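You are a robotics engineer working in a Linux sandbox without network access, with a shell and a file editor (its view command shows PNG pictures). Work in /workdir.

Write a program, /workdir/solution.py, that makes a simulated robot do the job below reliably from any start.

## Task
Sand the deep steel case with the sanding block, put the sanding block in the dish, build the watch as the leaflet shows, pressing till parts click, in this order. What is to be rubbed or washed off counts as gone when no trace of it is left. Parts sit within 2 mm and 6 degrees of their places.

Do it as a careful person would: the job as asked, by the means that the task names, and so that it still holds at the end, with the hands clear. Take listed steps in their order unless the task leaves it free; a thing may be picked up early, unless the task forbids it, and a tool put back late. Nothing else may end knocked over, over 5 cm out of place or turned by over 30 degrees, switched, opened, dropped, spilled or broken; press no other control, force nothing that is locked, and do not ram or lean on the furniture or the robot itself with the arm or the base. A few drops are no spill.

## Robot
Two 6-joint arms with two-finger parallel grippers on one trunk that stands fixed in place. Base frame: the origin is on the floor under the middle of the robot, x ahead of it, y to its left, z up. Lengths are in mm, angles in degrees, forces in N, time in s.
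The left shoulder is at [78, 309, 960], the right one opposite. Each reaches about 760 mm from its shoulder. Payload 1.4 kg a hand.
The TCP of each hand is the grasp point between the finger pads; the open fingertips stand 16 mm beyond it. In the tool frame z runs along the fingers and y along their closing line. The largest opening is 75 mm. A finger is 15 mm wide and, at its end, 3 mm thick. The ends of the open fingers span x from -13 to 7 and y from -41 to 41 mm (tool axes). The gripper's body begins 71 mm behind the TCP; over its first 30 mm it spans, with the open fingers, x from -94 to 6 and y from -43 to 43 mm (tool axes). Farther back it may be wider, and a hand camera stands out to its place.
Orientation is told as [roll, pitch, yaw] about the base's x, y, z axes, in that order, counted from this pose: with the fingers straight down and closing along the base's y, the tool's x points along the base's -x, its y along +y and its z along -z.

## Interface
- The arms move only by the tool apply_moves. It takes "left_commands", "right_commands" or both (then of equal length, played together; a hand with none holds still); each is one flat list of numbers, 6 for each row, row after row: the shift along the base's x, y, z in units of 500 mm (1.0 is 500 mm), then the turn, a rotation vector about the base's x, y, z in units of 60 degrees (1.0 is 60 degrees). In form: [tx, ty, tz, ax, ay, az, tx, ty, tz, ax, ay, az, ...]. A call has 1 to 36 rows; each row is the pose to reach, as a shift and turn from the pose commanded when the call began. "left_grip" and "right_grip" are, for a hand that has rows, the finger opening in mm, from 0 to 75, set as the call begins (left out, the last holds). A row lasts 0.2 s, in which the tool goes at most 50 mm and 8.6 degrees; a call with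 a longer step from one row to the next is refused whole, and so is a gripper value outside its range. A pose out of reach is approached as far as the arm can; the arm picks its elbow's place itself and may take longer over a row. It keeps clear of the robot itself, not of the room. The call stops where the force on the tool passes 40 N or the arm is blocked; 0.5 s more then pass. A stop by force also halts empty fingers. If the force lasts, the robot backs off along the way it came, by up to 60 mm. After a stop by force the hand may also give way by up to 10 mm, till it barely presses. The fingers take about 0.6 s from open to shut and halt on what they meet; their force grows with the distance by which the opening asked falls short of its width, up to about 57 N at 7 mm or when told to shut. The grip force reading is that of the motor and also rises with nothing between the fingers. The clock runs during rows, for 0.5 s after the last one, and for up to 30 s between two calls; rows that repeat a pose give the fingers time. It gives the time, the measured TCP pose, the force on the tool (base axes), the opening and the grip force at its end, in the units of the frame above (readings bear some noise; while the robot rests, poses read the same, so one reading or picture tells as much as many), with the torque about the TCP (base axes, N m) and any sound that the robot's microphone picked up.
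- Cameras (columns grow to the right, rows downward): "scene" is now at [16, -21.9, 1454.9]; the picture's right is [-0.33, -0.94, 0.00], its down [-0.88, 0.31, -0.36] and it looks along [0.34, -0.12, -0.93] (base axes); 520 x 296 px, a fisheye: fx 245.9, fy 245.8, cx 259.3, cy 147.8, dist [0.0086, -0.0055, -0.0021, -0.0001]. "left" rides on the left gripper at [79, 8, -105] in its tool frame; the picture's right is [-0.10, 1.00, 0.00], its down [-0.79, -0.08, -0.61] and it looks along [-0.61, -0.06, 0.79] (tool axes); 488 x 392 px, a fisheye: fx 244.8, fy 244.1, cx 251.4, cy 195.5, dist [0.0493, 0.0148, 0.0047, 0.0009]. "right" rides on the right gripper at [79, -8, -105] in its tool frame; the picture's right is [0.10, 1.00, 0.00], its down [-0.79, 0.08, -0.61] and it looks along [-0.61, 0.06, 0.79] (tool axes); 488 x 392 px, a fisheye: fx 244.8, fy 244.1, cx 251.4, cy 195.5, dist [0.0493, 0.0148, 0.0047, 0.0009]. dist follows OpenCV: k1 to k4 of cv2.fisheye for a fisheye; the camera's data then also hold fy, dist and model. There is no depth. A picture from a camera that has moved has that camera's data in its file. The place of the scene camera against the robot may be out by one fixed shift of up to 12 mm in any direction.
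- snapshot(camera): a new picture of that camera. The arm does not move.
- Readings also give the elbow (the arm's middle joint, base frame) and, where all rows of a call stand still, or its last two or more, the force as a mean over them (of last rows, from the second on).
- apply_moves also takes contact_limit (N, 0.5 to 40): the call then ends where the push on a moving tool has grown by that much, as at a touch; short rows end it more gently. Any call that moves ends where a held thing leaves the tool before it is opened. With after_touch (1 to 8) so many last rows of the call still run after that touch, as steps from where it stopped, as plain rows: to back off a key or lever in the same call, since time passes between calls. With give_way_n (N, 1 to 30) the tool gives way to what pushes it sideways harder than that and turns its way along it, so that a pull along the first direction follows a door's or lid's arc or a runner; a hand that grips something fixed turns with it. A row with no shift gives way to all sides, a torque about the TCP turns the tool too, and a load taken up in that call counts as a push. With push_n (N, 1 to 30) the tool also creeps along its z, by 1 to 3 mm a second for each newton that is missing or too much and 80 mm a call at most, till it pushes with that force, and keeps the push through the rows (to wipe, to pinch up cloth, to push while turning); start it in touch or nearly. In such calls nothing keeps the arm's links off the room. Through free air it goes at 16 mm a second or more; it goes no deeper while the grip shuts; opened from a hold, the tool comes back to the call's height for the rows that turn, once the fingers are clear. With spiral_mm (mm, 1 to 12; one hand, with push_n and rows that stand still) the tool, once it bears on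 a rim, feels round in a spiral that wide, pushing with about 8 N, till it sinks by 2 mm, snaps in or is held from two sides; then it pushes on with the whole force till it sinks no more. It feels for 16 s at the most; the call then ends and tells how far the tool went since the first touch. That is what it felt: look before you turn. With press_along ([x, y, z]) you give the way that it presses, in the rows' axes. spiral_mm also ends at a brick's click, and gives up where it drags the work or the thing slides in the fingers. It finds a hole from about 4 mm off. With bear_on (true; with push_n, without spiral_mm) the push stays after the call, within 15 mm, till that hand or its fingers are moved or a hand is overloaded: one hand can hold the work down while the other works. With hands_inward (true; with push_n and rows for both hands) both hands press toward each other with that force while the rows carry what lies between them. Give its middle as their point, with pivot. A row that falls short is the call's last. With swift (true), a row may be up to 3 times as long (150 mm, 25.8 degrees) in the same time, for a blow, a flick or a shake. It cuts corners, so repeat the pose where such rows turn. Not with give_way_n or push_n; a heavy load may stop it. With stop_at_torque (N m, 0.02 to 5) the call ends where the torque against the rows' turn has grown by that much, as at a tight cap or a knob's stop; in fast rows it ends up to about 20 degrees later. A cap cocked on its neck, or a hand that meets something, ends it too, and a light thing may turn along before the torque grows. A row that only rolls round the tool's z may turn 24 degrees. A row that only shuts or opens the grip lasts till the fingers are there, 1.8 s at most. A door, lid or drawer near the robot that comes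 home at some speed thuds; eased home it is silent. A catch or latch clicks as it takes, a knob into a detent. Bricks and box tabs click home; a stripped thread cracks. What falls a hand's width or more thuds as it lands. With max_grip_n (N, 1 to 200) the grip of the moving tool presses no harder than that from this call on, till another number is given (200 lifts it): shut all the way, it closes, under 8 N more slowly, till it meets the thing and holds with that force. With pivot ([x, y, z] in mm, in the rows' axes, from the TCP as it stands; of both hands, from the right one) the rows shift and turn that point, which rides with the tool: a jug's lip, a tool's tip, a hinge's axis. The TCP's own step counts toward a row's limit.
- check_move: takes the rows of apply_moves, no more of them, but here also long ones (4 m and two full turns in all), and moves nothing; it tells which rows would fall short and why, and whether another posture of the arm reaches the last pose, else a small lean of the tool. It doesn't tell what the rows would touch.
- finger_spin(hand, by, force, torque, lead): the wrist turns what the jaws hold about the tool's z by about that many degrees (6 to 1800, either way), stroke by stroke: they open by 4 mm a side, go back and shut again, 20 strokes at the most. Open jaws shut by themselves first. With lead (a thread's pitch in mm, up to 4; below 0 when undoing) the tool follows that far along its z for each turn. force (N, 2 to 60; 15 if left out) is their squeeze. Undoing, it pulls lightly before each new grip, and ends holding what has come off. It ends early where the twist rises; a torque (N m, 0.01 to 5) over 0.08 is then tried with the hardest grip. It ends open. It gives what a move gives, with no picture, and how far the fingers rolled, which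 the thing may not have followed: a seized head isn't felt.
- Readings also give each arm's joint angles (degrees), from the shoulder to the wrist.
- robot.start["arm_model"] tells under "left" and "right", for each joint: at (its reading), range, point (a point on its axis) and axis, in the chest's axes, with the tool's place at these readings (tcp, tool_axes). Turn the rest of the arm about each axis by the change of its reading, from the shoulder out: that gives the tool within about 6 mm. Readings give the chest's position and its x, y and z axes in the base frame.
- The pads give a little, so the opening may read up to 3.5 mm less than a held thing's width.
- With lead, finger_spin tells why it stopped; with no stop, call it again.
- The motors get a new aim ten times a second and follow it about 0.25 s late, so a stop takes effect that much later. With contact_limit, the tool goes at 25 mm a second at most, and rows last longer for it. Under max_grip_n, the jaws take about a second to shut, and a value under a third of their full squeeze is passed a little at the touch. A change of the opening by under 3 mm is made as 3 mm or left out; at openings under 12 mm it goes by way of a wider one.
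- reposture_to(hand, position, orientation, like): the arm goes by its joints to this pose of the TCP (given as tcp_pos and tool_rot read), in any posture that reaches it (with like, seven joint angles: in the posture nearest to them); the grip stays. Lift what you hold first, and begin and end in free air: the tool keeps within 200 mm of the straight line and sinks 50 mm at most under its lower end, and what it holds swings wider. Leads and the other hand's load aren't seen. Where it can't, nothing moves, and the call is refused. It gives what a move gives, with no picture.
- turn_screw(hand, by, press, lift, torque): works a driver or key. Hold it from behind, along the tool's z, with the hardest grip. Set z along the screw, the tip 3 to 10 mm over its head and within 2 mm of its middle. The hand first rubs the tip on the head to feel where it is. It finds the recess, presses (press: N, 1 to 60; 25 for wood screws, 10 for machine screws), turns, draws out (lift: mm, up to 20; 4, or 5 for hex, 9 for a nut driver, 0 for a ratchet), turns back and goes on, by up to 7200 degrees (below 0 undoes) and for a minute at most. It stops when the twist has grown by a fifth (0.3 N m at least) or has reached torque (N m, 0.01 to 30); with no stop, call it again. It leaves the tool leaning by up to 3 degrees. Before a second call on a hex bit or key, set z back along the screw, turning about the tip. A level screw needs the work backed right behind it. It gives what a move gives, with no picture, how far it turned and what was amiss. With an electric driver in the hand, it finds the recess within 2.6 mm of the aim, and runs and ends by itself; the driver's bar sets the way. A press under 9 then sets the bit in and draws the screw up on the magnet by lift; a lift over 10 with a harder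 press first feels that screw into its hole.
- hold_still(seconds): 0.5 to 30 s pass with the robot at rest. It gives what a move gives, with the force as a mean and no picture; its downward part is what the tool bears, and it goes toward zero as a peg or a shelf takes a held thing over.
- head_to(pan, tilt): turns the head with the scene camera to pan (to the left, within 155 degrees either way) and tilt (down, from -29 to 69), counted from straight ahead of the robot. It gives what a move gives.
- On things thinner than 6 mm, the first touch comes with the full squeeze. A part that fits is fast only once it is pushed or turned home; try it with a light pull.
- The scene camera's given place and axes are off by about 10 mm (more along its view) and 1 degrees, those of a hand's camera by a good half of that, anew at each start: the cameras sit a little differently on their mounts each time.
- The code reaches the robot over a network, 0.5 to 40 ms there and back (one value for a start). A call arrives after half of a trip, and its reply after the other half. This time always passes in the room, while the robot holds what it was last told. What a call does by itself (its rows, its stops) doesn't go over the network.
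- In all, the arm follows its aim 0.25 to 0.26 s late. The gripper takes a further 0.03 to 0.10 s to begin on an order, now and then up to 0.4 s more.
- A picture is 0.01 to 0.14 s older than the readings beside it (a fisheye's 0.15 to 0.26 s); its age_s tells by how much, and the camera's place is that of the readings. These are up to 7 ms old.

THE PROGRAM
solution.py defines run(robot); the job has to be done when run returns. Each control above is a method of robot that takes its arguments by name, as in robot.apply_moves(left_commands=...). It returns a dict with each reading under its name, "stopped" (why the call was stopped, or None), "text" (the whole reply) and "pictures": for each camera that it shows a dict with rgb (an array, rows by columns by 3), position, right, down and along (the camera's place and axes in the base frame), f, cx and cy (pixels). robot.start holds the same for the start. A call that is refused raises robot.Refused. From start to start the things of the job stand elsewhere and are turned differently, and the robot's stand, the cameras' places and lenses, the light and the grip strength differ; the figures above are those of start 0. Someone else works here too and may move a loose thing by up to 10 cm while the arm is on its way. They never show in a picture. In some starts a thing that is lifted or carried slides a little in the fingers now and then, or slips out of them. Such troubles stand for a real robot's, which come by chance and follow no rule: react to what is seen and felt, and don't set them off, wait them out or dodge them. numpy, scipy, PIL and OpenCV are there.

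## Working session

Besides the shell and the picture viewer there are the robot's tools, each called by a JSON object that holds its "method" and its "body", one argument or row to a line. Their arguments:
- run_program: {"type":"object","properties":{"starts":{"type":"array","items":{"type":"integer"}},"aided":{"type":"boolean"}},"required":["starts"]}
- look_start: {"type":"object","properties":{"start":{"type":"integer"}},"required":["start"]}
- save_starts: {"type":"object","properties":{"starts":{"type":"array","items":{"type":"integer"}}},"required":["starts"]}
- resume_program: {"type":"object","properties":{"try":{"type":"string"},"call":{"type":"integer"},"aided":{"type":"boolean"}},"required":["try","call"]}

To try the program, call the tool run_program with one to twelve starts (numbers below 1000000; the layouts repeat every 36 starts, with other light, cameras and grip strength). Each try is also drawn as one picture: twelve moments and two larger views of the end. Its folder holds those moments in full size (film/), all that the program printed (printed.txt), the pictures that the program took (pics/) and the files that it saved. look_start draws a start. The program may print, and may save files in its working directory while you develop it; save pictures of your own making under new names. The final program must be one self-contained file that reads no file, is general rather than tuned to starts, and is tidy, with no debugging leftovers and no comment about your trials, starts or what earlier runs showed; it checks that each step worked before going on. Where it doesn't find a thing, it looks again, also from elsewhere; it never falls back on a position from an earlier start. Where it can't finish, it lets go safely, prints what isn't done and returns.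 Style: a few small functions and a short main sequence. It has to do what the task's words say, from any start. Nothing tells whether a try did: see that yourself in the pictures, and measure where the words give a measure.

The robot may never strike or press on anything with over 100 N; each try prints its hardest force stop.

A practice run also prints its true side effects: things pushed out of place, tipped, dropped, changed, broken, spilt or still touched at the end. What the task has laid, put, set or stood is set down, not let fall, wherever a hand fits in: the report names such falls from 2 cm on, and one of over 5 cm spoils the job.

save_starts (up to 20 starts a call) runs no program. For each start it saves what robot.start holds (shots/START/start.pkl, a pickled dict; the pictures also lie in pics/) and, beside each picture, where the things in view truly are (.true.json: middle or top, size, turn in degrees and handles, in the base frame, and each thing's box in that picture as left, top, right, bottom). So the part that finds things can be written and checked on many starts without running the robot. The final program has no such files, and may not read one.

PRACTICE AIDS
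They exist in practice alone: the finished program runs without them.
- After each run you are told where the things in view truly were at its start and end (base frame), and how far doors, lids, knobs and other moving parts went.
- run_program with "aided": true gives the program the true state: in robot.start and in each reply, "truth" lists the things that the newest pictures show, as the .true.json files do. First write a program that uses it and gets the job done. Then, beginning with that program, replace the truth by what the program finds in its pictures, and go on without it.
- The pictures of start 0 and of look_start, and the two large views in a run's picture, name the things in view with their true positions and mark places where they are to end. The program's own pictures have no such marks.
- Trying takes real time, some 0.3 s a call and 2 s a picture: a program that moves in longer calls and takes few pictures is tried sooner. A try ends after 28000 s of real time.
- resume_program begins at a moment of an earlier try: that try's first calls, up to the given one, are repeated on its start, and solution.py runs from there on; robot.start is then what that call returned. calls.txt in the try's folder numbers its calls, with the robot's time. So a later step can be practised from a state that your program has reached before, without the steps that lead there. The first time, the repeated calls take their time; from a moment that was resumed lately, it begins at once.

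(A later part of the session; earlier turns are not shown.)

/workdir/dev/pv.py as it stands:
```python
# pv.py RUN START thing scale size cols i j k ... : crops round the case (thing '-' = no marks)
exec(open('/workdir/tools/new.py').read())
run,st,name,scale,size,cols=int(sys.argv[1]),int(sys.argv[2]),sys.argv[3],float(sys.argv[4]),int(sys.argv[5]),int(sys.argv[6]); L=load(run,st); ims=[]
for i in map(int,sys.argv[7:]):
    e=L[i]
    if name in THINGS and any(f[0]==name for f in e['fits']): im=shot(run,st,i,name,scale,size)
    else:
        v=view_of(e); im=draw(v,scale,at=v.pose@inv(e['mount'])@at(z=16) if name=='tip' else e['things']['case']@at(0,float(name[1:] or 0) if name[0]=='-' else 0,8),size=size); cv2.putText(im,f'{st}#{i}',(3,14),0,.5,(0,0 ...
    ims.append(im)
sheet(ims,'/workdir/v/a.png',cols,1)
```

```bash
cd /workdir && cat src/40_arm.py src/50_bench.py src/60_plan.py
```

```text
# ------------------------------------------------------------------ the arms

JOINTS = [0, 1, 3, 4, 5, 6]  # the third reading is no joint on these arms
STIFFNESS = np.array([80, 80, 80, 10, 10, 10.0])  # N m a radian
SAG = np.array([0, -.18, .12, -.39, 0, 0])  # degrees that a joint gives for each mm that a degree lifts the tool
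DRIFT = np.diag([.1, .1, .1, .2, .2, .2, .3, .3, .3]) ** 2  # how much an arm's errors may change from look to look
TIP = (0, 0, 17)  # between the fingertips
CRUISE = TABLE + 46  # nothing but the leaflets stands this high


def fingertips(yaw, lean):
    """The tool's pose with its fingertips' lowest corner at the origin; lean points them away from the camera."""
    corner, inset = np.interp(lean, [-8, 8], [-5.5, 6.5]), np.interp(lean, [-25, -8, 8, 30], [-1, -3, 3, 1.5])
    tool = frame(turn([0, -lean, 0]) @ FINGERS_DOWN) @ at(-corner, 0, -17)
    return at(yaw=yaw) @ at(-inset) @ tool


def finger_outline(width):
    """The fingers' outline as the hand camera sees it, in the tool's frame."""
    rows, sight = [], np.array([-.5, 0, .86])
    lines = (((6.5, 2.62, 16), (6.5, 7.39, -10.86), (0, 1, 0), 12), ((6.5, .3, 16), (6.5, 2.3, 16), (0, 0, 1), 4),
             ((6.5, 7.39, -10.86), (6.65, 15.12, -30), (0, 1, 0), 20), ((6.5, 0, 16), (-5.57, 0, 16), (0, -1, 0), 5),
             ((-5.57, 0, 16), (-30, .68, -12), (0, -1, 0), 20))
    for side in ([1, 1, 1], [1, -1, 1]):
        for start, end, out, count in lines:
            start, end = (np.add(point, [0, width / 2, 0]) * side for point in (start, end))
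            rows += [[*(start + share * (end - start)), *(end - start) / norm(end - start), *sight, *-sight,
                      *np.multiply(out, side), *DARK] for share in (np.arange(count) + .5) / count]
    return Thing("fingers", [], [np.array(rows)])


def hand_hulls(width):
    """Corners of the convex pieces of the hand: two for each finger, the body and the camera."""
    tip = [(x, y, 16) for x in (6.5, -5.6) for y in (0, 2.6)]
    middle = [(x, y, -11) for x in (6.5, -30) for y in (0, 7.4)]
    root = [(7, 0, -56), (7, 27, -56), (-60, 0, -40), (-60, 20, -50)]
    fingers = [np.add(piece, [0, width / 2, 0]) * [1, side, 1]
               for side in (1, -1) for piece in (tip + middle, middle + root)]
    body = [(x, y, z) for x in (-94, -45, 8) for y in np.linspace(-1, 1, 3) * max(45, width / 2 + 28) for z in (-60, -100)]
    camera = [(x, y, z) for x in (65, 101) for y in (-28, 28) for z in (-92, -125)]
    return [*fingers, np.array(body, float), np.array(camera, float)]


class Chain:
    """An arm's kinematics; each method takes any number of poses at once."""

    def __init__(self, model, chest):
        self.home, self.limits = np.array(model["at"])[JOINTS], np.array(model["range"])[JOINTS]
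        self.axes = np.array(model["axis"])[JOINTS]
        self.axes /= norm(self.axes, axis=1)[:, None]
        self.points = np.array(model["point"])[JOINTS] + chest
        left, _, right = np.linalg.svd(np.array(model["tool_axes"]).T)
        self.tool = frame(left @ right, np.add(model["tcp"], chest))

    def forward(self, angles):
        """The tool's pose and how it changes with each joint (mm and degrees a degree)."""
        pose = np.broadcast_to(np.eye(4), (*angles.shape[:-1], 4, 4))
        axes, points = [], []
        for k, (axis, point) in enumerate(zip(self.axes, self.points)):
            axes.append(pose[..., :3, :3] @ axis)
            points.append(pose[..., :3, :3] @ point + pose[..., :3, 3])
            cross = np.zeros((4, 4))
            cross[:3, :3], cross[:3, 3] = np.cross(np.eye(3), axis), np.cross(point, axis)
            angle = np.radians(angles[..., k] - self.home[k])[..., None, None]
            pose = pose @ (np.eye(4) + np.sin(angle) * cross + (1 - np.cos(angle)) * cross @ cross)
        pose = pose @ self.tool
        rates = [np.concatenate([np.radians(np.cross(axis, pose[..., :3, 3] - point)), axis], -1)
                 for axis, point in zip(axes, points)]
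        return pose, np.stack(rates, -1)

    def bearing(self, pose):
        return np.degrees(np.arctan2(pose[..., 1, 3] - self.points[0, 1], pose[..., 0, 3] - self.points[0, 0]))

    def solve(self, pose):
        """Joint angles for a pose; far beyond the limits where it is out of reach."""
        swing = self.bearing(pose) - self.bearing(self.tool)
        angles = np.broadcast_to([0, 50, 60, 60, 90, 0.0], (*pose.shape[:-2], 6)).copy()
        angles[..., 0] = wrap(self.home[0] + swing * self.axes[0, 2])
        angles[..., 5] = wrap(self.home[5] + (yaw_of(pose) - yaw_of(self.tool) - swing) * self.axes[5, 2])
        for _ in range(14):
            now, rates = self.forward(angles)
            miss = np.concatenate([pose[..., :3, 3] - now[..., :3, 3], turn_of(pose @ inv(now))], -1)
            step = np.linalg.solve(rates + 1e-9 * np.eye(6), miss[..., None])[..., 0]
            angles += step * 20 / np.maximum(abs(step).max(-1, keepdims=True), 20)
        return np.where(abs(miss).max(-1, keepdims=True) < .05, angles, 999)

    def room(self, angles):
        """Degrees to the nearest limit, or mm to where the arm is stretched out if that is less."""
        bend = angles[..., 2] - 12
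        return np.minimum(np.minimum(angles - self.limits[:, 0], self.limits[:, 1] - angles).min(-1), bend * abs(bend) / 50)


class Arm:
    """One arm. Its joints are read with offsets and its place with a shift; looks at known things tell both."""

    def __init__(self, robot, side):
        self.robot, self.side = robot, side
        self.chain = Chain(robot.start["arm_model"][side], np.array(robot.start["chest position"]))
        self.errors = np.array([0, -2.1, 1.2, .8, 0, 0, 6, 0, -3])
        self.doubt = np.diag([1.5, .7, .7, 2.5, 2.5, 3, 20, 20, 10]) ** 2
        self.balance, self.tied, self.clicks = 1.0, False, 0
        self.adrift = False  # after a stop it is not known just what pose is commanded
        self.lags = []  # by how much the tool trailed its aim when it came down here
        self.shunned = []  # tool poses at which something went wrong
        self.load = self.held = None  # the thing in the fingers, and its pose in the tool's frame
        self.note(robot.start)
        self.aim = self.read
        self.mount = self.find_mount(robot.start["pictures"][side])

    def find_mount(self, picture):
        """Where the camera truly sits on the hand, from the outline of the fingers."""
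        given = inv(self.read) @ camera_pose(picture)
        view, fingers = View(picture, given), finger_outline(self.width)
        return inv(best_of(view.fit(fingers, at(*shift), (4, 4, 4, .5, .5, .5), (16, 12, 8, 5, 3, 2))
                           for shift in (np.zeros(3), *6 * np.eye(3), *-6 * np.eye(3))).pose) @ given

    def note(self, reply):
        self.readings = place, rot, angles = [list(map(float, reply[f"{self.side}_{name}"]))
                                              for name in ("tcp_pos", "tool_rot", "joint angles")]
        self.read = frame(Rotation.from_euler("xyz", rot, degrees=True).as_matrix() @ FINGERS_DOWN, place)
        self.angles = self.chain.solve(self.read)
        if self.angles[0] == 999:
            self.angles = np.array(angles)[JOINTS]
        self.width = reply[self.side + "_grip_width"]
        self.clicks += sum(line.count("snap") for line in reply["text"].splitlines() if line.startswith("heard"))

    def sag(self, angles):
        return SAG * self.chain.forward(angles)[1][..., 2, :]

    def truly(self, angles, errors):
        """Where the tool truly is at these readings of the joints."""
        pose = self.chain.forward(angles + errors[..., :6] + self.sag(angles))[0]
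        pose[..., :3, 3] += errors[..., 6:]
        return pose

    def joints(self, pose):
        """What the joints read when the tool truly is at this pose."""
        angles = self.chain.solve(at(*-self.errors[6:]) @ pose) - self.errors[:6]
        return angles - self.sag(angles - self.sag(angles))

    @property
    def pose(self):
        return self.truly(self.angles, self.errors)

    def look(self):
        self.note(self.robot.hold_still(seconds=.6))  # a picture is older than the readings
        picture = self.robot.snapshot(camera=self.side)["pictures"][self.side]
        view = View(picture, self.pose @ self.mount, self.balance, self.angles)
        for hull in hand_hulls(self.width)[:-1]:
            view.hide(carry(self.pose, hull))
        return view

    def anchor(self, view, seen, known):
        """Learns from the fit of a fixed thing that is seen elsewhere than it is known to be."""
        trials = self.errors + 1e-2 * np.vstack([np.zeros(9), np.eye(9)])
        gaps = inv(known) @ self.truly(view.angles, trials) @ self.mount @ inv(view.pose) @ seen.pose
        misses = np.c_[gaps[:, :3, 3], turn_of(gaps)]
        rates, noise = (misses[1:] - misses[0]).T * 1e2, inv(seen.certainty)
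        noise *= 4 + 150 * np.trace(noise[3:, 3:])
        self.doubt += DRIFT
        gain = self.doubt @ rates.T @ inv(rates @ self.doubt @ rates.T + noise)
        self.errors = self.errors - gain @ misses[0]
        self.doubt -= gain @ rates @ self.doubt
        view.pose = self.truly(view.angles, self.errors) @ self.mount

    def play(self, aims, step=45, opening=None, **options):
        """Commands these poses (as the motors read them) at up to step mm a row; tells whether all were run."""
        if opening is not None:
            options[self.side + "_grip"] = float(np.clip(opening, 0, 75))
        path = []
        for start, end in zip([self.aim, *aims], aims):
            count = int(max(norm(end[:3, 3] - start[:3, 3]) / step, norm(turn_of(end @ inv(start))) / 8)) + 1
            path += [between(start, end, (k + 1) / count) for k in range(count)]
        for first in range(0, len(path), 36):
            rows = path[first:first + 36]
            options[self.side + "_commands"] = [
                float(number) for aim in rows
                for number in (*(aim[:3, 3] - self.aim[:3, 3]) / 500, *turn_of(aim @ inv(self.aim)) / 60)]
            try:
                reply = self.robot.apply_moves(**options)
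            except self.robot.Refused as refusal:
                raise Trouble(f"a move was refused: {refusal}") from None
            self.note(reply)
            stopped = reply["stopped"] or "out of reach" in reply["text"]
            self.aim = self.read if stopped else rows[-1]
            self.adrift |= bool(stopped)
            if self.load and self.width < self.load.width - 6:
                lost, self.load = self.load, None
                lost.pose = levelled(self.pose @ self.held, TABLE)
                raise Trouble(f"the {lost.name} slipped out")
            if stopped:
                return False
        return True

    def insist(self, went_well, pose, what_else):
        if not went_well:
            self.shunned.append(pose)
            raise Trouble(f"the {self.side} arm {what_else}")

    def rise(self, by, step=12, aside=0.0):
        return self.play([at(*by * UP + aside) @ self.aim] * 2, step)

    def grip(self, opening, sink=0.0, **options):
        """Moving fingers shake the arm loose, so it is told to stay where it is, or to sink by so much."""
        aim = at(z=-sink) @ self.read
        if sink:
            self.play([aim] * 2, 3)
        self.play([aim] * 2, opening=opening, **options)

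    def regain(self):
        """Makes the pose that is read the commanded one."""
        place, rot, angles = self.readings
        with suppress(self.robot.Refused):
            self.robot.reposture_to(hand=self.side, position=place, orientation=rot, like=angles)
            self.adrift = False
        self.aim = self.read

    def lowest(self, poses):
        """The height of the lowest point of the fingertips and the load, at these tool poses."""
        points = [TIP, *(carry(self.held, self.load.corners) if self.load else ())]
        return (poses[..., 2, :3] @ np.transpose(points)).min(-1) + poses[..., 2, 3]

    def travel(self, pose, opening=None):
        """Rises over the things on the table and swings by the joints to a pose, or to over it."""
        if self.lowest(self.pose) < CRUISE - 5:
            self.rise(CRUISE - self.lowest(self.pose))
        goal = self.joints(at(z=max(CRUISE - self.lowest(pose), 0)) @ pose)
        self.insist(self.chain.room(goal) > -8, pose, "can't reach")
        self.doubt += DRIFT * norm(goal - self.angles) / 20
        rows = int(1.6 * norm((goal - self.angles) / [3, 3, 3, 5, 5, 5])) + 2
        shares = np.sin(np.arange(rows + 1) / rows * np.pi / 2) ** 2
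        path = self.chain.forward(self.angles + shares[:, None] * (goal - self.angles))[0]
        path[:, 2, 3] += np.interp(shares, [0, 1], self.lowest(path[[0, -1]])) - self.lowest(path)
        self.insist(self.play([*path[1:], path[-1]], opening=opening), pose, "was stopped on its way")
        self.lags = []
        if (self.adrift or norm(self.aim[:3, 3] - self.read[:3, 3]) > 7) and self.chain.room(self.angles) > 3:
            self.regain()

    def park(self):
        pose = at(260, 420 * np.sign(self.chain.points[0, 1]), TABLE + 180) @ fingertips(0, 0)
        if apart(self.pose, pose) > 40:
            self.travel(pose)

    def arrive(self, pose, aside=0.0):
        """Comes down on a pose with all joints moving, and makes up for the lag that they show on the way."""
        angles = self.joints(pose)
        self.insist(self.chain.room(angles) > -8, pose, "can't reach")
        starts = self.joints(np.array([frame(turn([*tilt, 0]) @ pose[:3, :3], pose[:3, 3] + 21 * UP + aside)
                                       for tilt in disc(4.4, sides=12)]))
        best = np.argmax(np.minimum(abs(starts - angles).min(1), self.chain.room(starts) + 3))
        self.insist(self.chain.room(starts[best]) > -8, pose, "can't reach")
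        start, end = self.chain.forward(np.array([starts[best], angles]))[0]
        self.insist(self.play([start] * 2, 8), pose, "was stopped")
        for share in (.35, .65):
            self.play([between(start, end, share)] * 2, 4)
            self.lags.append([*(self.aim - self.read)[:3, 3], *turn_of(self.aim @ inv(self.read))])
        lag = np.mean(self.lags[-6:], 0)
        self.play([frame(turn(lag[3:]) @ end[:3, :3], end[:3, 3] + lag[:3])] * 2, 3)

    def straining(self, angles, force, point, most=np.inf):
        """The aim at which the soft joints, held at these angles, put just this force on a point of the tool.

        The force is scaled down where that aim would lie over most mm away.
        """
        pose, rates = self.chain.forward(angles + self.errors[:6] + self.sag(angles))
        wrench = np.r_[np.degrees(force), np.cross(pose[:3, :3] @ point, force)]
        give = np.degrees(wrench @ rates / 1000 / STIFFNESS)
        return self.chain.forward(angles + give * min(1, most / norm(rates[:3] @ give)))[0]


# ------------------------------------------------------------------ what lies where

FOUND = .45  # the score from which a thing counts as seen


class Bench:
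    """The arms, the things and the bare places of the table."""

    def __init__(self, robot):
        self.arms = [Arm(robot, side) for side in ("left", "right")]
        self.holder, self.case, self.block = make_holder(), make_case(), make_block()
        self.board, self.rest, self.dish = self.trays = make_trays()
        self.ring, self.dial, self.glass, self.bezel = self.round_parts = make_round_parts()
        self.buckle, self.tail = self.straps = make_straps()
        self.parts = [self.block, self.tail, self.buckle, self.dial, self.ring, self.bezel, self.glass]  # not yet fitted
        self.things = [make_shelf(), self.holder, self.case, *self.loose]
        self.bare = np.zeros(GRID.shape[:2], np.uint8)
        self.active = None

    @property
    def loose(self):
        return [*self.trays, *self.parts]

    @property
    def loaded(self):
        return [arm for arm in self.arms if arm.load]

    @property
    def clicks(self):
        return sum(arm.clicks for arm in self.arms)

    def fitted(self, part):
        self.parts.remove(part)
        for arm in self.arms:
            arm.clicks = 0

    def use(self, arm):
        if arm is not self.active:
            self.arms[arm is self.arms[0]].park()
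            self.active = arm

    def holding(self, thing):
        return next((arm for arm in self.arms if arm.load is thing), None)

    def others(self, thing):
        return [other for other in self.things if other is not thing and other.pose is not None]

    def look(self, arm):
        """Takes a picture and sets by it the arm's errors, its load, the things nearby and the bare places."""
        view = arm.look()
        if not arm.tied:
            arm.balance = view.balance = colour_balance(view)
        if arm.load:
            arm.load.pose = arm.pose @ arm.held
        self.tie(arm, view)
        if arm.load:
            self.watch_load(view, arm)
        if self.holder in view.things:
            self.locate_case(view)
        for thing in self.loose:
            if thing.pose is not None and thing is not arm.load and norm(thing.middle - arm.pose[:3, 3]) < 150:
                self.detect([view], thing, anywhere=False)
        if arm.tied:
            points = level(TABLE)
            bare = (view.sharpness(points) > .1) & (view.sample(view.project(points), view.materials["table"]) > .5)
            self.bare |= cv2.morphologyEx(bare.astype(np.uint8), cv2.MORPH_OPEN, np.ones((4, 4)))
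        return view

    def tie(self, arm, view):
        """The holder is fixed, level and square to the table: it shows how the arm's readings are off."""
        def fit(guess):
            return view.fit(holder, guess, (10, 10, 10, 3, 3, 3), (14, 8, 5, 3, 2, 2), self.others(holder))

        holder = self.holder
        seen = fit(holder.pose) if arm.tied else best_of(fit(guess.pose) for guess in likely_poses(view, holder, TABLE))
        if .5 < seen.quality < .88:  # its long edges may fit though it lies farther along
            shifted = best_of(fit(seen.pose @ at(y=along)) for along in (-12, 12))
            seen = shifted if shifted.quality > seen.quality + .04 else seen
        if seen.quality < .62 or view.shows(view.project(carry(seen.pose, holder.edges[:, :3]))).mean() < .55:
            return
        if holder.pose is None:
            holder.pose = at(*seen.pose[:2, 3], TABLE, 15 * round(yaw_of(seen.pose) / 15))
            self.case.pose = holder.pose @ at(z=CASE_FOOT)
        arm.anchor(view, seen, holder.pose)
        arm.tied = True
        view.things.append(holder)

    def locate_case(self, view):
        """The case has some play between the holder's pins."""
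        case = self.case
        if apart(view.pose, case.pose) < 170:
            quality, pose, _ = view.fit(case, case.pose, (1.5, 1.5, .1, .1, .1, .1), (4, 3, 2, 2), self.others(case))
            if quality > .6 and apart(pose, self.holder.pose) < 3:
                case.pose = at(*.6 * (pose - case.pose)[:2, 3]) @ case.pose

    def seated(self, part, pose):
        gap = (inv(self.case.pose @ part.seat) @ pose)[:3, 3]
        return norm(gap[:2]) < 3 and abs(gap[2]) < 2

    def match(self, view, thing, guess, spread):
        """Fits a loose thing near a guess; the quality also tells how well it is seen and how its colours agree."""
        others = self.others(thing)
        guess = view.vote(thing, guess, others)
        if thing is self.dial:
            guess = turned_to_twelve(view, guess)
        quality, pose, _ = view.fit(thing, guess, spread, (4, 3, 2, 2), others)
        core = carry(pose, (thing.edges[:, :3] + thing.centre) / 2)
        if thing in self.parts and any(other.covers(core).mean() > .7 for other in others if other in self.parts):
            return Fit(0.0, pose)
        shown = np.clip(view.sharpness(carry(pose, thing.edges[:, :3])) / .8, 0, 1).mean()
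        colours = .5 + likeness(view, thing, pose) / 2 if thing.looks else np.sqrt(quality)
        return Fit(quality * shown ** .3 * colours, pose)

    def fit(self, view, thing, guess, ground):
        """The same where it can rest: in its seat or on the ground, a map of heights."""
        if thing in self.trays:
            if np.mean(ground[cells(carry(guess, thing.edges[:, :3]))] > 0) > .3:
                return Fit(0.0, guess)
            return self.match(view, thing, guess, (6, 6, 4, 1.5, 1.5, 5))
        if thing.seat is not None and apart(self.case.pose @ thing.seat, guess) < 6:
            seat = self.case.pose @ thing.seat
            fit = self.match(view, thing, levelled(guess, seat[2, 3]), (3, 3, .3, .5, .5, 3))
            if fit.quality > FOUND and self.seated(thing, fit.pose):
                return fit
        on, beside = (resting(thing, guess, heights) for heights in (ground, cv2.erode(ground, np.ones((5, 5)))))
        height = .5 if self.board in view.things and on[2, 3] > TABLE + 10 and thing in self.round_parts else 1.5
        return best_of(self.match(view, thing, rest, (6, 6, height, 1, 1, 5) if tilt_of(rest) < 1 else (6, 6, 3, 4, 4, 5))
                       for rest in [on, beside][:1 + (abs(on - beside).max() > .1)]
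                       if abs(carry(rest, thing.centre) - carry(guess, thing.centre))[2] < 11)

    def detect(self, views, thing, anywhere=True):
        """Looks for a thing in these views, at its last place or anywhere around; tells whether it shows."""
        above = self.loose[self.loose.index(thing):] + [arm.load for arm in self.arms]
        ground = height_map([other for other in self.others(thing) if other not in above])
        guesses = [(view, fit) for view in views for z in thing.levels * anywhere
                   for fit in likely_poses(view, thing, TABLE + z)
                   if thing.pose is None or apart(fit.pose, thing.pose) < 230]
        guesses = [(view, fit.pose) for view, fit in sorted(guesses, key=lambda guess: -guess[1].quality)[:24]]
        guesses = [(view, thing.pose) for view in views if thing.pose is not None] + guesses
        fits = [(view, self.fit(view, thing, guess, ground)) for view, guess in guesses]
        fits += [(view, glass_on_table(view)) for view in views if thing is self.glass]
        best, seen_in = Fit(FOUND, None), None
        for view, (quality, pose, _) in fits:
            if quality and thing.pose is not None and unmoved(pose, thing.pose):
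                quality += .1
            if quality > best.quality:
                best, seen_in = Fit(quality, pose), view
        if seen_in:
            thing.pose = best.pose
            seen_in.things.append(thing)
        return bool(seen_in)

    def watch_load(self, view, arm):
        """Measures how the thing sits in the fingers, where it may have slid."""
        thing = arm.load
        thing.pose = arm.pose @ arm.held
        others = self.others(thing)
        still = view.fit(thing, thing.pose, (.8, .8, .8, 1, 1, 1.5), (2, 2, 2), others)
        slid = view.fit(thing, view.vote(thing, thing.pose, others), (2, 2, 2.5, 5, 5, 2), (5, 3, 2, 2), others)
        faint = thing is self.glass and apart(thing.pose, self.case.pose) < 40  # the case's rim looks much like it
        quality, pose, _ = slid if slid.quality > max(still.quality + (.3 if faint else .08), .5) else still
        if quality > .3:
            thing.pose, arm.held = pose, inv(arm.pose) @ pose

    def heights(self, skip):
        """Two maps of heights over the table: of the known things, and of what else may stand there."""
        hidden = (self.bare == 0) & (height_map(self.others(None)) == 0)
        depth = CELL * cv2.distanceTransform(hidden.astype(np.uint8), cv2.DIST_L2, 5).clip(0, 200)
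        behind = np.inf if self.holder.pose is None else self.holder.pose[0, 3] + 60
        unknown = np.clip(2.3 * (depth - 3), 0, np.where(GRID[..., 0] > behind, 270, 26))
        return height_map(self.others(skip)), unknown


# ------------------------------------------------------------------ planning

LEANS = (-15, -6, 2, 8, 14, 20, 25, 30, 35, 39)
RELAY = 9  # what it costs to set a thing down and take it anew


def hand_points(width):
    """Points on the hand that meet the things on the table first, and some in its camera's sight."""
    hulls = hand_hulls(width)
    corners = [finger[:4] + share * (finger[4:] - finger[:4]) for finger in (hulls[0], hulls[2])
               for share in (0, .1, .2, .35, .55, .8)]
    middles = [(points[:2] + points[2:]) / 2 for points in corners]
    return np.vstack([*corners, *middles, *hulls[1:], [(75, 0, -80), (70, 0, -60), (62, 0, -40), (0, 62, -65), (0, -62, -65)]])


def pose_costs(arm, poses, width, heights):
    """What speaks against each of these tool poses; infinite where it is out of reach or meets something."""
    flat = poses.reshape(-1, 4, 4)
    costs = np.full(len(flat), np.inf)
    room = arm.chain.room(arm.joints(flat))
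    wrist = (flat @ [40, 0, -170, 1])[:, :2]
    near = np.flatnonzero((room > 3) & (norm(wrist - arm.chain.points[0, :2] * [1, -1], axis=1) > 230))
    if len(near):
        room = np.minimum(room[near], 5 + arm.chain.room(arm.joints(at(z=CRUISE - TABLE) @ flat[near])))
        points = (flat[near] @ np.c_[hand_points(width), np.ones(len(hand_points(width)))].T).transpose(0, 2, 1)
        known, unknown = heights
        hit, close, doubtful, tall = (
            (layer[cells(points)] + TABLE - points[..., 2]).max(1).clip(0) for layer in
            (known, cv2.dilate(known, np.ones((5, 5))), unknown, np.where(unknown > 26, unknown + 10, -99)))
        lean = -np.degrees(np.arcsin(flat[near, 2, 0]))
        cost = ((lean - 8) / 12) ** 2 + 5 * np.clip(1 - room / 18, 0, 1) ** 2 + .2 * close + .6 * hit + .1 * doubtful
        for pose in arm.shunned:
            cost += 5 * ((norm((flat[near] - pose)[:, :3, 3], axis=1) < 9) & (norm(turn_of(flat[near] @ inv(pose)), axis=1) < 10))
        costs[near] = np.where((room > 0) & (hit < 7) & (tall < 3), cost, np.inf)
    return costs.reshape(poses.shape[:-2])


def cheapest(bench, poses, width, extra=0.0, skip=None, arms=None):
    """The arm and the tool pose that serve best; an arm that is at work is liked better."""
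    heights = bench.heights(skip)
    costs = np.array([pose_costs(arm, poses, width, heights) + extra + .7 * (arm is not bench.active)
                      for arm in arms or bench.arms])
    arm, index = np.unravel_index(costs.argmin(), costs.shape)
    if costs.min() == np.inf:
        raise Trouble("no arm gets there")
    return (arms or bench.arms)[arm], index


def free_spots(bench, thing):
    """A few poses for each yaw where the thing has room on the bare table before the holder."""
    clear = CELL * cv2.distanceTransform(bench.bare & (bench.heights(thing)[0] == 0), cv2.DIST_L2, 5)
    middles = GRID[::10, ::10].reshape(-1, 2)
    middles = middles[(middles[:, 0] < bench.holder.pose[0, 3] - 50) & (abs(middles[:, 1]) < 260)]
    points, spots, arm = thing.edges[:, :2], [], bench.holding(thing)
    stilts = max(-carry(inv(arm.held), TIP)[2], 0) if arm else 0  # the fingers may reach below it
    for yaw in range(0, 360, 30):
        pose = at(0, 0, TABLE + stilts, yaw) @ at(*-thing.corners.mean(0)[:2])
        room = clear[cells(middles[:, None] + points @ pose[:2, :2].T + pose[:2, 3])].min(1)
        order = np.argsort(norm(middles - [340, 0], axis=1) - 6 * np.minimum(room, 25))
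        spots += [at(*middles[k]) @ pose for k in order[room[order] > 14][:25:8]]
    return np.array(spots)


def route(bench, thing, places, extra=0.0, then=()):
    """The arm, its hold (the tool's pose on the thing) and the index of the place to go for.

    Where no hold serves both ends, a free spot to change the hold at is given instead of the index.
    A hold that also serves for one place of each set in then is liked better.
    """
    def costs(arm, poses, holds):
        return pose_costs(arm, poses[:, None] @ holds, thing.width + 9, heights)

    def best(goals, toll):
        choices = [(np.inf, None, None, None)]
        for arm, (holds, first) in starts.items():
            total = first + costs(arm, goals, holds) + np.reshape(toll, (-1, 1))
            goal, hold = np.unravel_index(total.argmin(), total.shape)
            choices.append((total.min(), arm, holds[hold], goal))
        return min(choices, key=lambda choice: choice[0])

    heights = bench.heights(thing)
    every = np.array([grip @ fingertips(0, lean) for grip in thing.grips for lean in LEANS])
    starts = {arm: (inv(arm.held)[None], np.zeros(1)) for arm in bench.arms if arm.load is thing}
    for arm in [] if starts else bench.arms:
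        first = costs(arm, thing.pose[None], every)[0] + .7 * (arm is not bench.active)
        first += np.repeat([norm((grip[:2, 3] - thing.centre[:2]) / (25, 3)) ** 2 for grip in thing.grips], len(LEANS))
        first += .5 * (norm(turn_of(inv(arm.pose) @ thing.pose @ every), axis=1) > 4)
        first += sum(np.minimum(costs(arm, later, every).min(0) / len(then), RELAY) for later in then)
        if first.min() < np.inf:
            keep = np.argsort(first)[:min(90, np.isfinite(first).sum())]
            starts[arm] = every[keep], first[keep]
    cost, arm, hold, index = best(places, extra)
    spots = free_spots(bench, thing) if cost > RELAY + 3 else []
    if len(spots):
        onward = np.min([(costs(arm, spots, every) + (costs(arm, places, every) + np.reshape(extra, (-1, 1))).min(0)).min(1)
                         for arm in bench.arms], 0)
        relay = best(spots, onward + RELAY)
        if relay[0] < cost:
            return relay[1], relay[2], spots[relay[3]]
    if cost == np.inf:
        raise Trouble(f"no hold on the {thing.name} serves")
    return arm, hold, int(index)
```

```bash
cd /workdir && cat ev; V=1 ./st 051 306 | cut -c1-220 | head -70
```

```text
#!/bin/bash
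# ev RUN START... : events
r=$1; shift
for s in "$@"; do echo "== $s"; grep "${P:-TR\|TEXT\|PRINT\|STEP}" $(printf "runs/%03d_start%d/log.txt" $((10#$r)) $s) | sed 's/  */ /g; s/\.0 / /g; s/\.0,/,/g' | cut -c1-${W:-170}; done
== 306
453.5 PRINT the dial was askew
514.3 PRINT the dial was askew
```

```bash
cd /workdir && ls runs/051_start306/ && grep -a -n -E "SEATED|now|askew" runs/051_start306/*.txt | cut -c1-260 | head -40
```

```text
calls.txt
film
film.png
log.pkl
log.txt
pics
printed.txt
solution.py
states.pkl
runs/051_start306/log.txt:37: 250.5   SEATED True (-0.2 0.4 24.5 y-0.0 t0.0) T[0 0 25..29 y-113 t0] E[-0.4 0.4 -0.2]
runs/051_start306/log.txt:38: 250.5   TR now case 2,0 y-90 t0 z22..33
runs/051_start306/log.txt:72: 359.1    SEATED False (2.2 2.7 28.8 y13.4 t12.2) T[2 2 22..40 y-77 t13] E[-0.3 -0.0 1.4 0.4d]
runs/051_start306/log.txt:73: 359.1    TR now case 2,0 y-90 t0 z22..33 | dial 2,2 y-77 t13 z22..40
runs/051_start306/log.txt:89: 419.7    SEATED True (-1.1 -0.6 24.4 y12.4 t0.1) T[-1 -1 24..31 y-78 t0] E[-0.3 0.4 0.0 0.4d]
runs/051_start306/log.txt:90: 419.7    TR now case 2,0 y-90 t0 z22..33 | dial -1,-1 y-78 t0 z24..31
runs/051_start306/log.txt:97: 453.5  ! fit_dial Trouble('the dial was askew')
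runs/051_start306/log.txt:98: 453.5  PRINT the dial was askew
runs/051_start306/log.txt:104: 476.4    SEATED True (-1.1 -0.6 24.4 y12.3 t0.1) T[-1 -1 24..31 y-78 t0] E[-0.3 0.4 0.0 0.3d]
runs/051_start306/log.txt:105: 476.4    TR now case 2,0 y-90 t0 z22..33 | dial -1,-1 y-78 t0 z24..31
runs/051_start306/log.txt:112: 514.3  ! fit_dial Trouble('the dial was askew')
runs/051_start306/log.txt:113: 514.3  PRINT the dial was askew
runs/051_start306/log.txt:119: 540.8    SEATED True (-0.9 -0.8 24.4 y2.5 t0.1) T[-1 -1 24..31 y-87 t0] E[-0.1 0.2 0.0 -0.5d]
runs/051_start306/log.txt:120: 540.8    TR now case 2,0 y-90 t0 z22..33 | dial -1,-1 y-87 t0 z24..31
runs/051_start306/printed.txt:1:the dial was askew
runs/051_start306/printed.txt:2:the dial was askew
```

```bash
cd /workdir && sed -n 20,130p runs/051_start306/log.txt | cut -c1-230
```

```text
 201.8    look #2 right (-65.6 164.3 21.0 y44.8 t14.0) holder 0.78 shift [0 0 0]
 203.3      grip 0 -> 36.5 drift [-0.5 0.5 1.3]
 205.9    look #3 right (-66.8 163.4 37.5 y44.8 t13.4) holder 0.99 shift [0.1 0.1 0.1] | load q 0.52 d [2.8 3.4 0.1][-0.4 -0.3 -0] at (-66.9 163.8 33.8 y-0.0 t1.1) T[-72 163 35..40 y-114 t0] E[4.9 0.8 -1.0]
 205.9   route movement ring right tool (-69.5 160.8 53.1 y44.8 t13.4) lean 14 goal 0 cpu 0.0
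 205.9   > land right case (5.0 0.0 12.8 y-0.0 t0.0) [0.90 0.90 2.50] @94
 214.7    look #4 right (1.7 0.8 46.5 y44.6 t13.3) holder 0.96 shift [-2.2 0.9 -0.3] | load q 0.59 d [0.1 -0.3 0.1][0.2 -0.2 -0] at (1.6 1.0 42.8 y-0.2 t0.7) T[0 -1 45..50 y-114 t1] E[1.4 2.0 -2.9]
 219.9      arrive [0.9 0.1 1.1] F [-1.1, -1.5, 0.3]
 225.0      arrive [-0.7 -0 0.2] F [-2.6, -1.8, 0.4]
 230.1      arrive [-0.1 -0 0.6] F [-6.5, -3.8, 0.4]
 231.2    look #5 right (6.7 -1.5 39.3 y44.7 t14.2) holder 0.93 shift [1.1 -1.5 0.4] | load q 0.56 d [-0.1 -0 0.1][0.1 -0.1 -0] at (6.5 -1.3 35.7 y-0.1 t0.5) T[5 -4 38..43 y-114 t1] E[1.3 2.7 -3.1]
 236.6      arrive [-0.1 -0.1 -0.3] F [-0.4, -0.1, 0.1]
 237.7    look #6 right (5.6 -0.3 37.7 y44.9 t13.9) holder 0.95 shift [-0.1 -0.3 -0.1] | load q 0.62 d [-0 -0.1 0.1][0.1 0 -0] at (5.3 -0.2 34.2 y0.1 t0.3) T[4 -2 37..42 y-113 t1] E[1.1 1.8 -2.5]
 237.7   > let_go right @118
 238.9      grip 45.5 -> 45.2 drift [0.1 -0.3 -0.7]
 242.4     detect movement ring  ok #7 0.88 q 0.92 next [] (-0.3 -0.2 24.4 y-0.0 t0.1) T[0 0 25..29 y-113 t0] E[-0.5 -0.2 -0.3]
 242.4   look #7 right (3.9 -0.9 59.2 y44.9 t13.4) holder 0.97 shift [-0.4 0.4 0.1]
 250.5   look #8 right (19.9 -28.6 82.4 y-44.4 t7.6) holder 0.94 shift [-0.9 2.3 0.1]
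 250.5   SEATED True (-0.2 0.4 24.5 y-0.0 t0.0) T[0 0 25..29 y-113 t0] E[-0.4 0.4 -0.2]
 250.5   TR now case 2,0 y-90 t0 z22..33
 250.5  STEP 6 @126
 250.5  > fit_dial @126
 262.5   look #9 right (-23.0 14.3 75.1 y104.5 t7.6) holder 0.98 shift [1.3 -1.1 -0.6]
 262.5     case (0.3 -0.1 21.7 y-0.0 t0.0) T[2 0 22..33 y-90 t0] E[0.3 -0.1 -0.4 0.0d]
 262.5   > drop_in dial @130
 262.5    > take dial 0.00 [] @130
 262.5     route dial right tool (-98.9 98.4 38.7 y26.5 t8.1) lean 8 goal 0 cpu 0.1
 270.9       detect dial  ok #10 0.89 q 0.94 next [] (-100.6 99.4 17.3 y-93.3 t0.5) T[-100 99 17..24 y176 t0] E[-0.7 0.4 0.9 0.7d]
 270.9     look #10 right (-96.6 98.8 47.6 y26.5 t7.8) holder 0.98 shift [-0.8 -0.1 -0.7]
 270.9       detect dial any ok #10 0.90 q 0.94 next [0.2] (-100.6 99.4 17.3 y-93.3 t0.5) T[-100 99 17..24 y176 t0] E[-0.7 0.4 0.9 0.7d]
 270.9     route dial right tool (-99.4 99.9 37.1 y26.7 t7.5) lean 8 goal 0 cpu 0.1
 276.4       arrive [-0.8 -0.8 -0.9] F [1.9, 0.9, -1.4]
 281.1       arrive [0 -0.4 0.4] F [0.2, 0.6, -0.4]
 282.2       detect parts board  ok #11 0.90 q 1.00 next [] (-112.1 143.4 0.6 y66.5 t0.3) T[-112 142 0..19 y-114 t0] E[-0.2 1.3 1.1 0.5d]
 282.2       detect dial  ok #11 0.85 q 0.94 next [] (-100.5 99.7 17.4 y-93.5 t0.5) T[-100 99 17..24 y176 t0] E[-0.6 0.7 1.0 0.5d]
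 282.2       detect bezel  ok #11 0.60 q 0.71 next [] (-152.0 122.2 17.6 y0.0 t0.2) T[-152 122 17..24 y-114 t0] E[-0.2 0.2 1.1]
 282.2     look #11 right (-97.4 100.6 21.5 y26.9 t7.3) holder 0.99 shift [-0.1 -0.2 -0.1]
 283.4       grip 0 -> 35.8 drift [0.2 -1 0.1]
 286.1     look #12 right (-98.7 98.7 36.8 y26.8 t6.6) holder 0.95 shift [-0.6 0.1 -0.3] | load q 0.90 d [-0.4 0.7 0.9][-0.1 0.2 0.2] at (-100.6 97.8 33.6 y-93.3 t1.1) T[-101 98 33..40 y177 t1] E[0.3 -0.2 0.2 -0.3d]
 286.1    route dial right tool (-100.4 98.0 52.7 y26.8 t6.6) lean 8 goal 0 cpu 0.0
 286.1    > land right case (2.5 2.5 11.0 y12.0 t0.0) [0.90 0.90 2.50] @147
 298.1     look #13 right (1.0 5.4 48.4 y131.7 t7.5) holder 0.96 shift [0.7 1.1 1.5] | load q 0.91 d [0.1 -0.1 0.2][0.4 0.2 0] at (2.5 3.8 45.4 y11.7 t0.4) T[2 4 45..53 y-78 t1] E[0.3 -0.2 -0.0 -0.3d]
 302.8       arrive [-0.1 -0.1 0.6] F [-5.5, -2.9, 1.6]
 303.9     look #14 right (1.9 2.5 36.3 y131.6 t7.2) holder 0.94 shift [0.6 -1.4 0] | load q 0.90 d [-0 -0 0][0 0 0] at (3.4 0.8 33.4 y11.6 t0.1) T[3 1 33..41 y-79 t1] E[0.2 -0.2 -0.0 0.6d]
 309.0       arrive [0.1 -0.1 1.6] F [-2.2, -0.6, 0.9]
 310.1     look #15 right (1.1 4.3 37.6 y132.1 t6.9) holder 0.93 shift [-0.3 0.4 0.3] | load q 0.90 d [0 0 0][0 0 0] at (2.7 2.7 34.6 y12.1 t0.4) T[2 3 34..42 y-78 t1] E[0.5 -0.3 0.2 0.1d]
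 310.1    > let_go right @164
 311.3       grip 45 -> 44.5 drift [0.3 0.2 0]
 314.9      detect dial  NO #16 0.45 q 0.49 next [] (4.0 -1.3 32.9 y16.2 t0.3) T[2 2 22..40 y-77 t13] E[1.8 -3.3 5.5 3.2d]
 314.9    look #16 right (1.0 4.1 59.1 y132.0 t7.0) holder 0.95 shift [-0.3 0.3 -0.2]
 329.6    look #17 right (-5.2 -34.4 74.9 y-59.3 t1.8) holder 0.90 shift [-1.2 1.3 0.4]
 358.0       regain [0.8 0.1 0.8] 0.8
 359.1    look #18 left (-20.5 51.0 82.3 y74.8 t2.0) holder 0.85 shift [0.7 1.2 1.2]
 359.1    SEATED False (2.2 2.7 28.8 y13.4 t12.2) T[2 2 22..40 y-77 t13] E[-0.3 -0.0 1.4 0.4d]
 359.1    TR now case 2,0 y-90 t0 z22..33 | dial 2,2 y-77 t13 z22..40
 359.1    > sweep dial @180
 389.0     look #19 right (3.7 -5.4 48.6 y-60.0 t7.9) holder 0.81 shift [0.9 -1.7 -0.2]
 394.3       arrive [0.4 0.9 0.6] F [5.5, 3.7, -0.7]
 395.4     look #20 right (1.2 -1.1 34.7 y-59.5 t8.2) holder 0.86 shift [-1 0.9 -0.8]
 400.9       arrive [-0.4 0.3 -0.6] F [-0.9, 0.1, 0.4]
 402.0     look #21 right (1.3 -2.9 34.5 y-59.8 t8.0) holder 0.86 shift [0.1 0.1 0.1]
 403.3       grip 34 -> 40.5 drift [-0.2 -0.3 -0.3]
 405.1       grip 52 -> 51.5 drift [-0.1 0.6 1.5]
 407.0       grip 34 -> 39.5 drift [1 -0.8 0.5]
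 407.9       grip 52 -> 51.5 drift [-0.1 1 -0.2]
 409.7       grip 34 -> 38.5 drift [0 1.4 1.2]
 410.8       grip 52 -> 51.5 drift [0.3 0.2 0.5]
 412.6       grip 34 -> 40.8 drift [-0.1 0.1 -0.1]
 414.0       grip 52 -> 51.5 drift [-0.1 0.1 -0.1]
 419.7    look #22 right (-2.0 -32.7 75.8 y-60.1 t2.4) holder 0.85 shift [0.1 -0 0.2]
 419.7    SEATED True (-1.1 -0.6 24.4 y12.4 t0.1) T[-1 -1 24..31 y-78 t0] E[-0.3 0.4 0.0 0.4d]
 419.7    TR now case 2,0 y-90 t0 z22..33 | dial -1,-1 y-78 t0 z24..31
 432.8   look #23 right (-23.5 13.4 77.9 y104.3 t7.5) holder 0.96 shift [0.9 -1.7 -0.5]
 432.8     case (-0.2 -0.4 21.7 y-0.5 t0.0) T[2 0 22..33 y-90 t0] E[-0.2 -0.4 -0.4 -0.5d]
 432.8   > spin_dial -13.20 @218
 441.8    look #24 right (-0.1 2.2 46.4 y0.0 t7.7) holder 0.95 shift [-1.9 -0.9 -1.1]
 446.9      arrive [-0.2 0.5 0.7] F [-6.4, -3.5, -0.5]
 448.0    look #25 right (3.3 -1.0 35.4 y-0.3 t8.2) holder 0.96 shift [0.5 -1 0.5]
 453.5  ! fit_dial Trouble('the dial was askew')
 453.5  PRINT the dial was askew
 453.5  > fit_dial @231
 463.7   look #26 right (-22.6 14.1 75.3 y104.4 t7.5) holder 0.93 shift [1.5 -0.9 -0.3]
 463.7     case (-0.3 -0.2 21.7 y-0.5 t0.0) T[2 0 22..33 y-90 t0] E[-0.3 -0.3 -0.4 -0.5d]
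 463.7   > drop_in dial @235
 476.4    look #27 right (-5.4 -35.5 75.0 y-59.4 t1.7) holder 0.88 shift [-0.4 1.3 0.9]
 476.4    SEATED True (-1.1 -0.6 24.4 y12.3 t0.1) T[-1 -1 24..31 y-78 t0] E[-0.3 0.4 0.0 0.3d]
 476.4    TR now case 2,0 y-90 t0 z22..33 | dial -1,-1 y-78 t0 z24..31
 489.2   look #28 right (-23.7 14.8 77.8 y104.4 t7.6) holder 0.96 shift [0.9 -1.4 -0.7]
 489.2     case (-0.5 -0.2 21.7 y-0.0 t0.0) T[2 0 22..33 y-90 t0] E[-0.5 -0.2 -0.4 0.0d]
 489.2   > spin_dial -12.63 @243
 502.4    look #29 right (-1.2 -0.2 46.7 y-59.6 t7.8) holder 0.86 shift [-1 1.5 0.4]
 507.7      arrive [-0.2 0.2 -1.1] F [-0.2, -0.1, 0.5]
 508.8    look #30 right (0.8 -2.6 33.2 y-59.7 t7.9) holder 0.94 shift [-0.2 0.2 -0]
 514.3  ! fit_dial Trouble('the dial was askew')
 514.3  PRINT the dial was askew
 514.3  > fit_dial @257
 528.1   look #31 right (-23.8 13.2 75.3 y104.3 t7.3) holder 0.96 shift [1.3 -1.8 -0.6]
 528.1     case (-0.5 -0.1 21.7 y-0.0 t0.0) T[2 0 22..33 y-90 t0] E[-0.5 -0.1 -0.4 0.0d]
 528.1   > drop_in dial @261
 540.8    look #32 right (-5.5 -35.3 74.4 y-59.5 t1.6) holder 0.91 shift [-0.5 1.5 1.3]
 540.8    SEATED True (-0.9 -0.8 24.4 y2.5 t0.1) T[-1 -1 24..31 y-87 t0] E[-0.1 0.2 0.0 -0.5d]
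 540.8    TR now case 2,0 y-90 t0 z22..33 | dial -1,-1 y-87 t0 z24..31
 553.7   look #33 right (-23.9 13.8 77.9 y104.3 t7.5) holder 0.96 shift [0.6 -1.7 -0.8]
 553.7     case (-0.6 -0.1 21.7 y-0.0 t0.0) T[2 0 22..33 y-90 t0] E[-0.6 -0.1 -0.4 0.0d]
 553.7  END cpu 14.09768701
 553.7  MAXRSS MB 194
```

```bash
cd /workdir && sed -n 1,21p runs/051_start306/log.txt | cut -c1-250; python3 dev/pv.py 51 306 -25 4 110 4 1 2 3 4 5 6 7 8
```

```text
 173.5  STEP 5 @69
 173.5  > drop_in movement ring @69
 173.5   > take movement ring 0.00 [] @69
 173.5    route movement ring right tool (-72.8 164.0 35.2 y45.0 t14.1) lean 14 goal 0 cpu 0.2
 183.5       regain [0.4 -0.3 0.1] 0.7
 184.7      detect movement ring  ok #0 0.69 q 0.78 next [] (-70.5 161.9 18.3 y-0.0 t0.4) T[-72 163 17..22 y-114 t0] E[1.3 -1.2 1.6]
 184.7    look #0 right (-68.4 164.8 47.3 y44.6 t14.1) holder 0.99 shift [0.4 -0.4 0]
 184.7      detect movement ring any ok #0 0.70 q 0.79 next [0] (-70.5 161.9 18.3 y-0.0 t0.4) T[-72 163 17..22 y-114 t0] E[1.3 -1.2 1.6]
 184.7    route movement ring right tool (-70.8 161.5 36.6 y45.0 t14.4) lean 14 goal 0 cpu 0.2
 189.8      arrive [-0.2 -0.5 -0.5] F [1.9, 1.9, -0.6]
 190.9      detect parts board  ok #1 0.79 q 0.98 next [] (-108.2 140.9 2.3 y66.4 t0.9) T[-112 142 0..19 y-114 t0] E[3.7 -1.1 2.8 0.4d]
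 190.9      detect movement ring  ok #1 0.57 q 0.69 next [] (-68.3 161.7 18.6 y-0.0 t0.1) T[-72 163 17..22 y-114 t0] E[3.5 -1.3 1.9]
 190.9      detect glass  ok #1 0.47 q 0.21 next [] (-119.5 184.6 19.2 y-0.0 t0.1) T[-124 186 17..22 y-114 t0] E[4.3 -1.4 2.8]
 190.9    look #1 right (-68.2 163.8 20.6 y45.2 t14.4) holder 0.77 shift [0 0 -0]
 196.0      arrive [-1.2 -0.5 -2.1] F [2.3, 2.6, -1.0]
 200.7      arrive [-0.3 -0.2 -0.4] F [0.3, 0.1, -0.6]
 201.8      detect parts board  ok #2 0.81 q 1.00 next [] (-108.6 140.8 2.1 y66.4 t0.8) T[-112 142 0..19 y-114 t0] E[3.4 -1.2 2.6 0.4d]
 201.8      detect movement ring  ok #2 0.54 q 0.67 next [] (-68.6 161.4 18.5 y-0.0 t0.3) T[-72 163 17..22 y-114 t0] E[3.2 -1.6 1.7]
 201.8      detect glass  ok #2 0.54 q 0.67 next [] (-119.9 184.2 19.1 y-0.0 t0.2) T[-124 186 17..22 y-114 t0] E[3.9 -1.8 2.7]
 201.8    look #2 right (-65.6 164.3 21.0 y44.8 t14.0) holder 0.78 shift [0 0 0]
 203.3      grip 0 -> 36.5 drift [-0.5 0.5 1.3]
```

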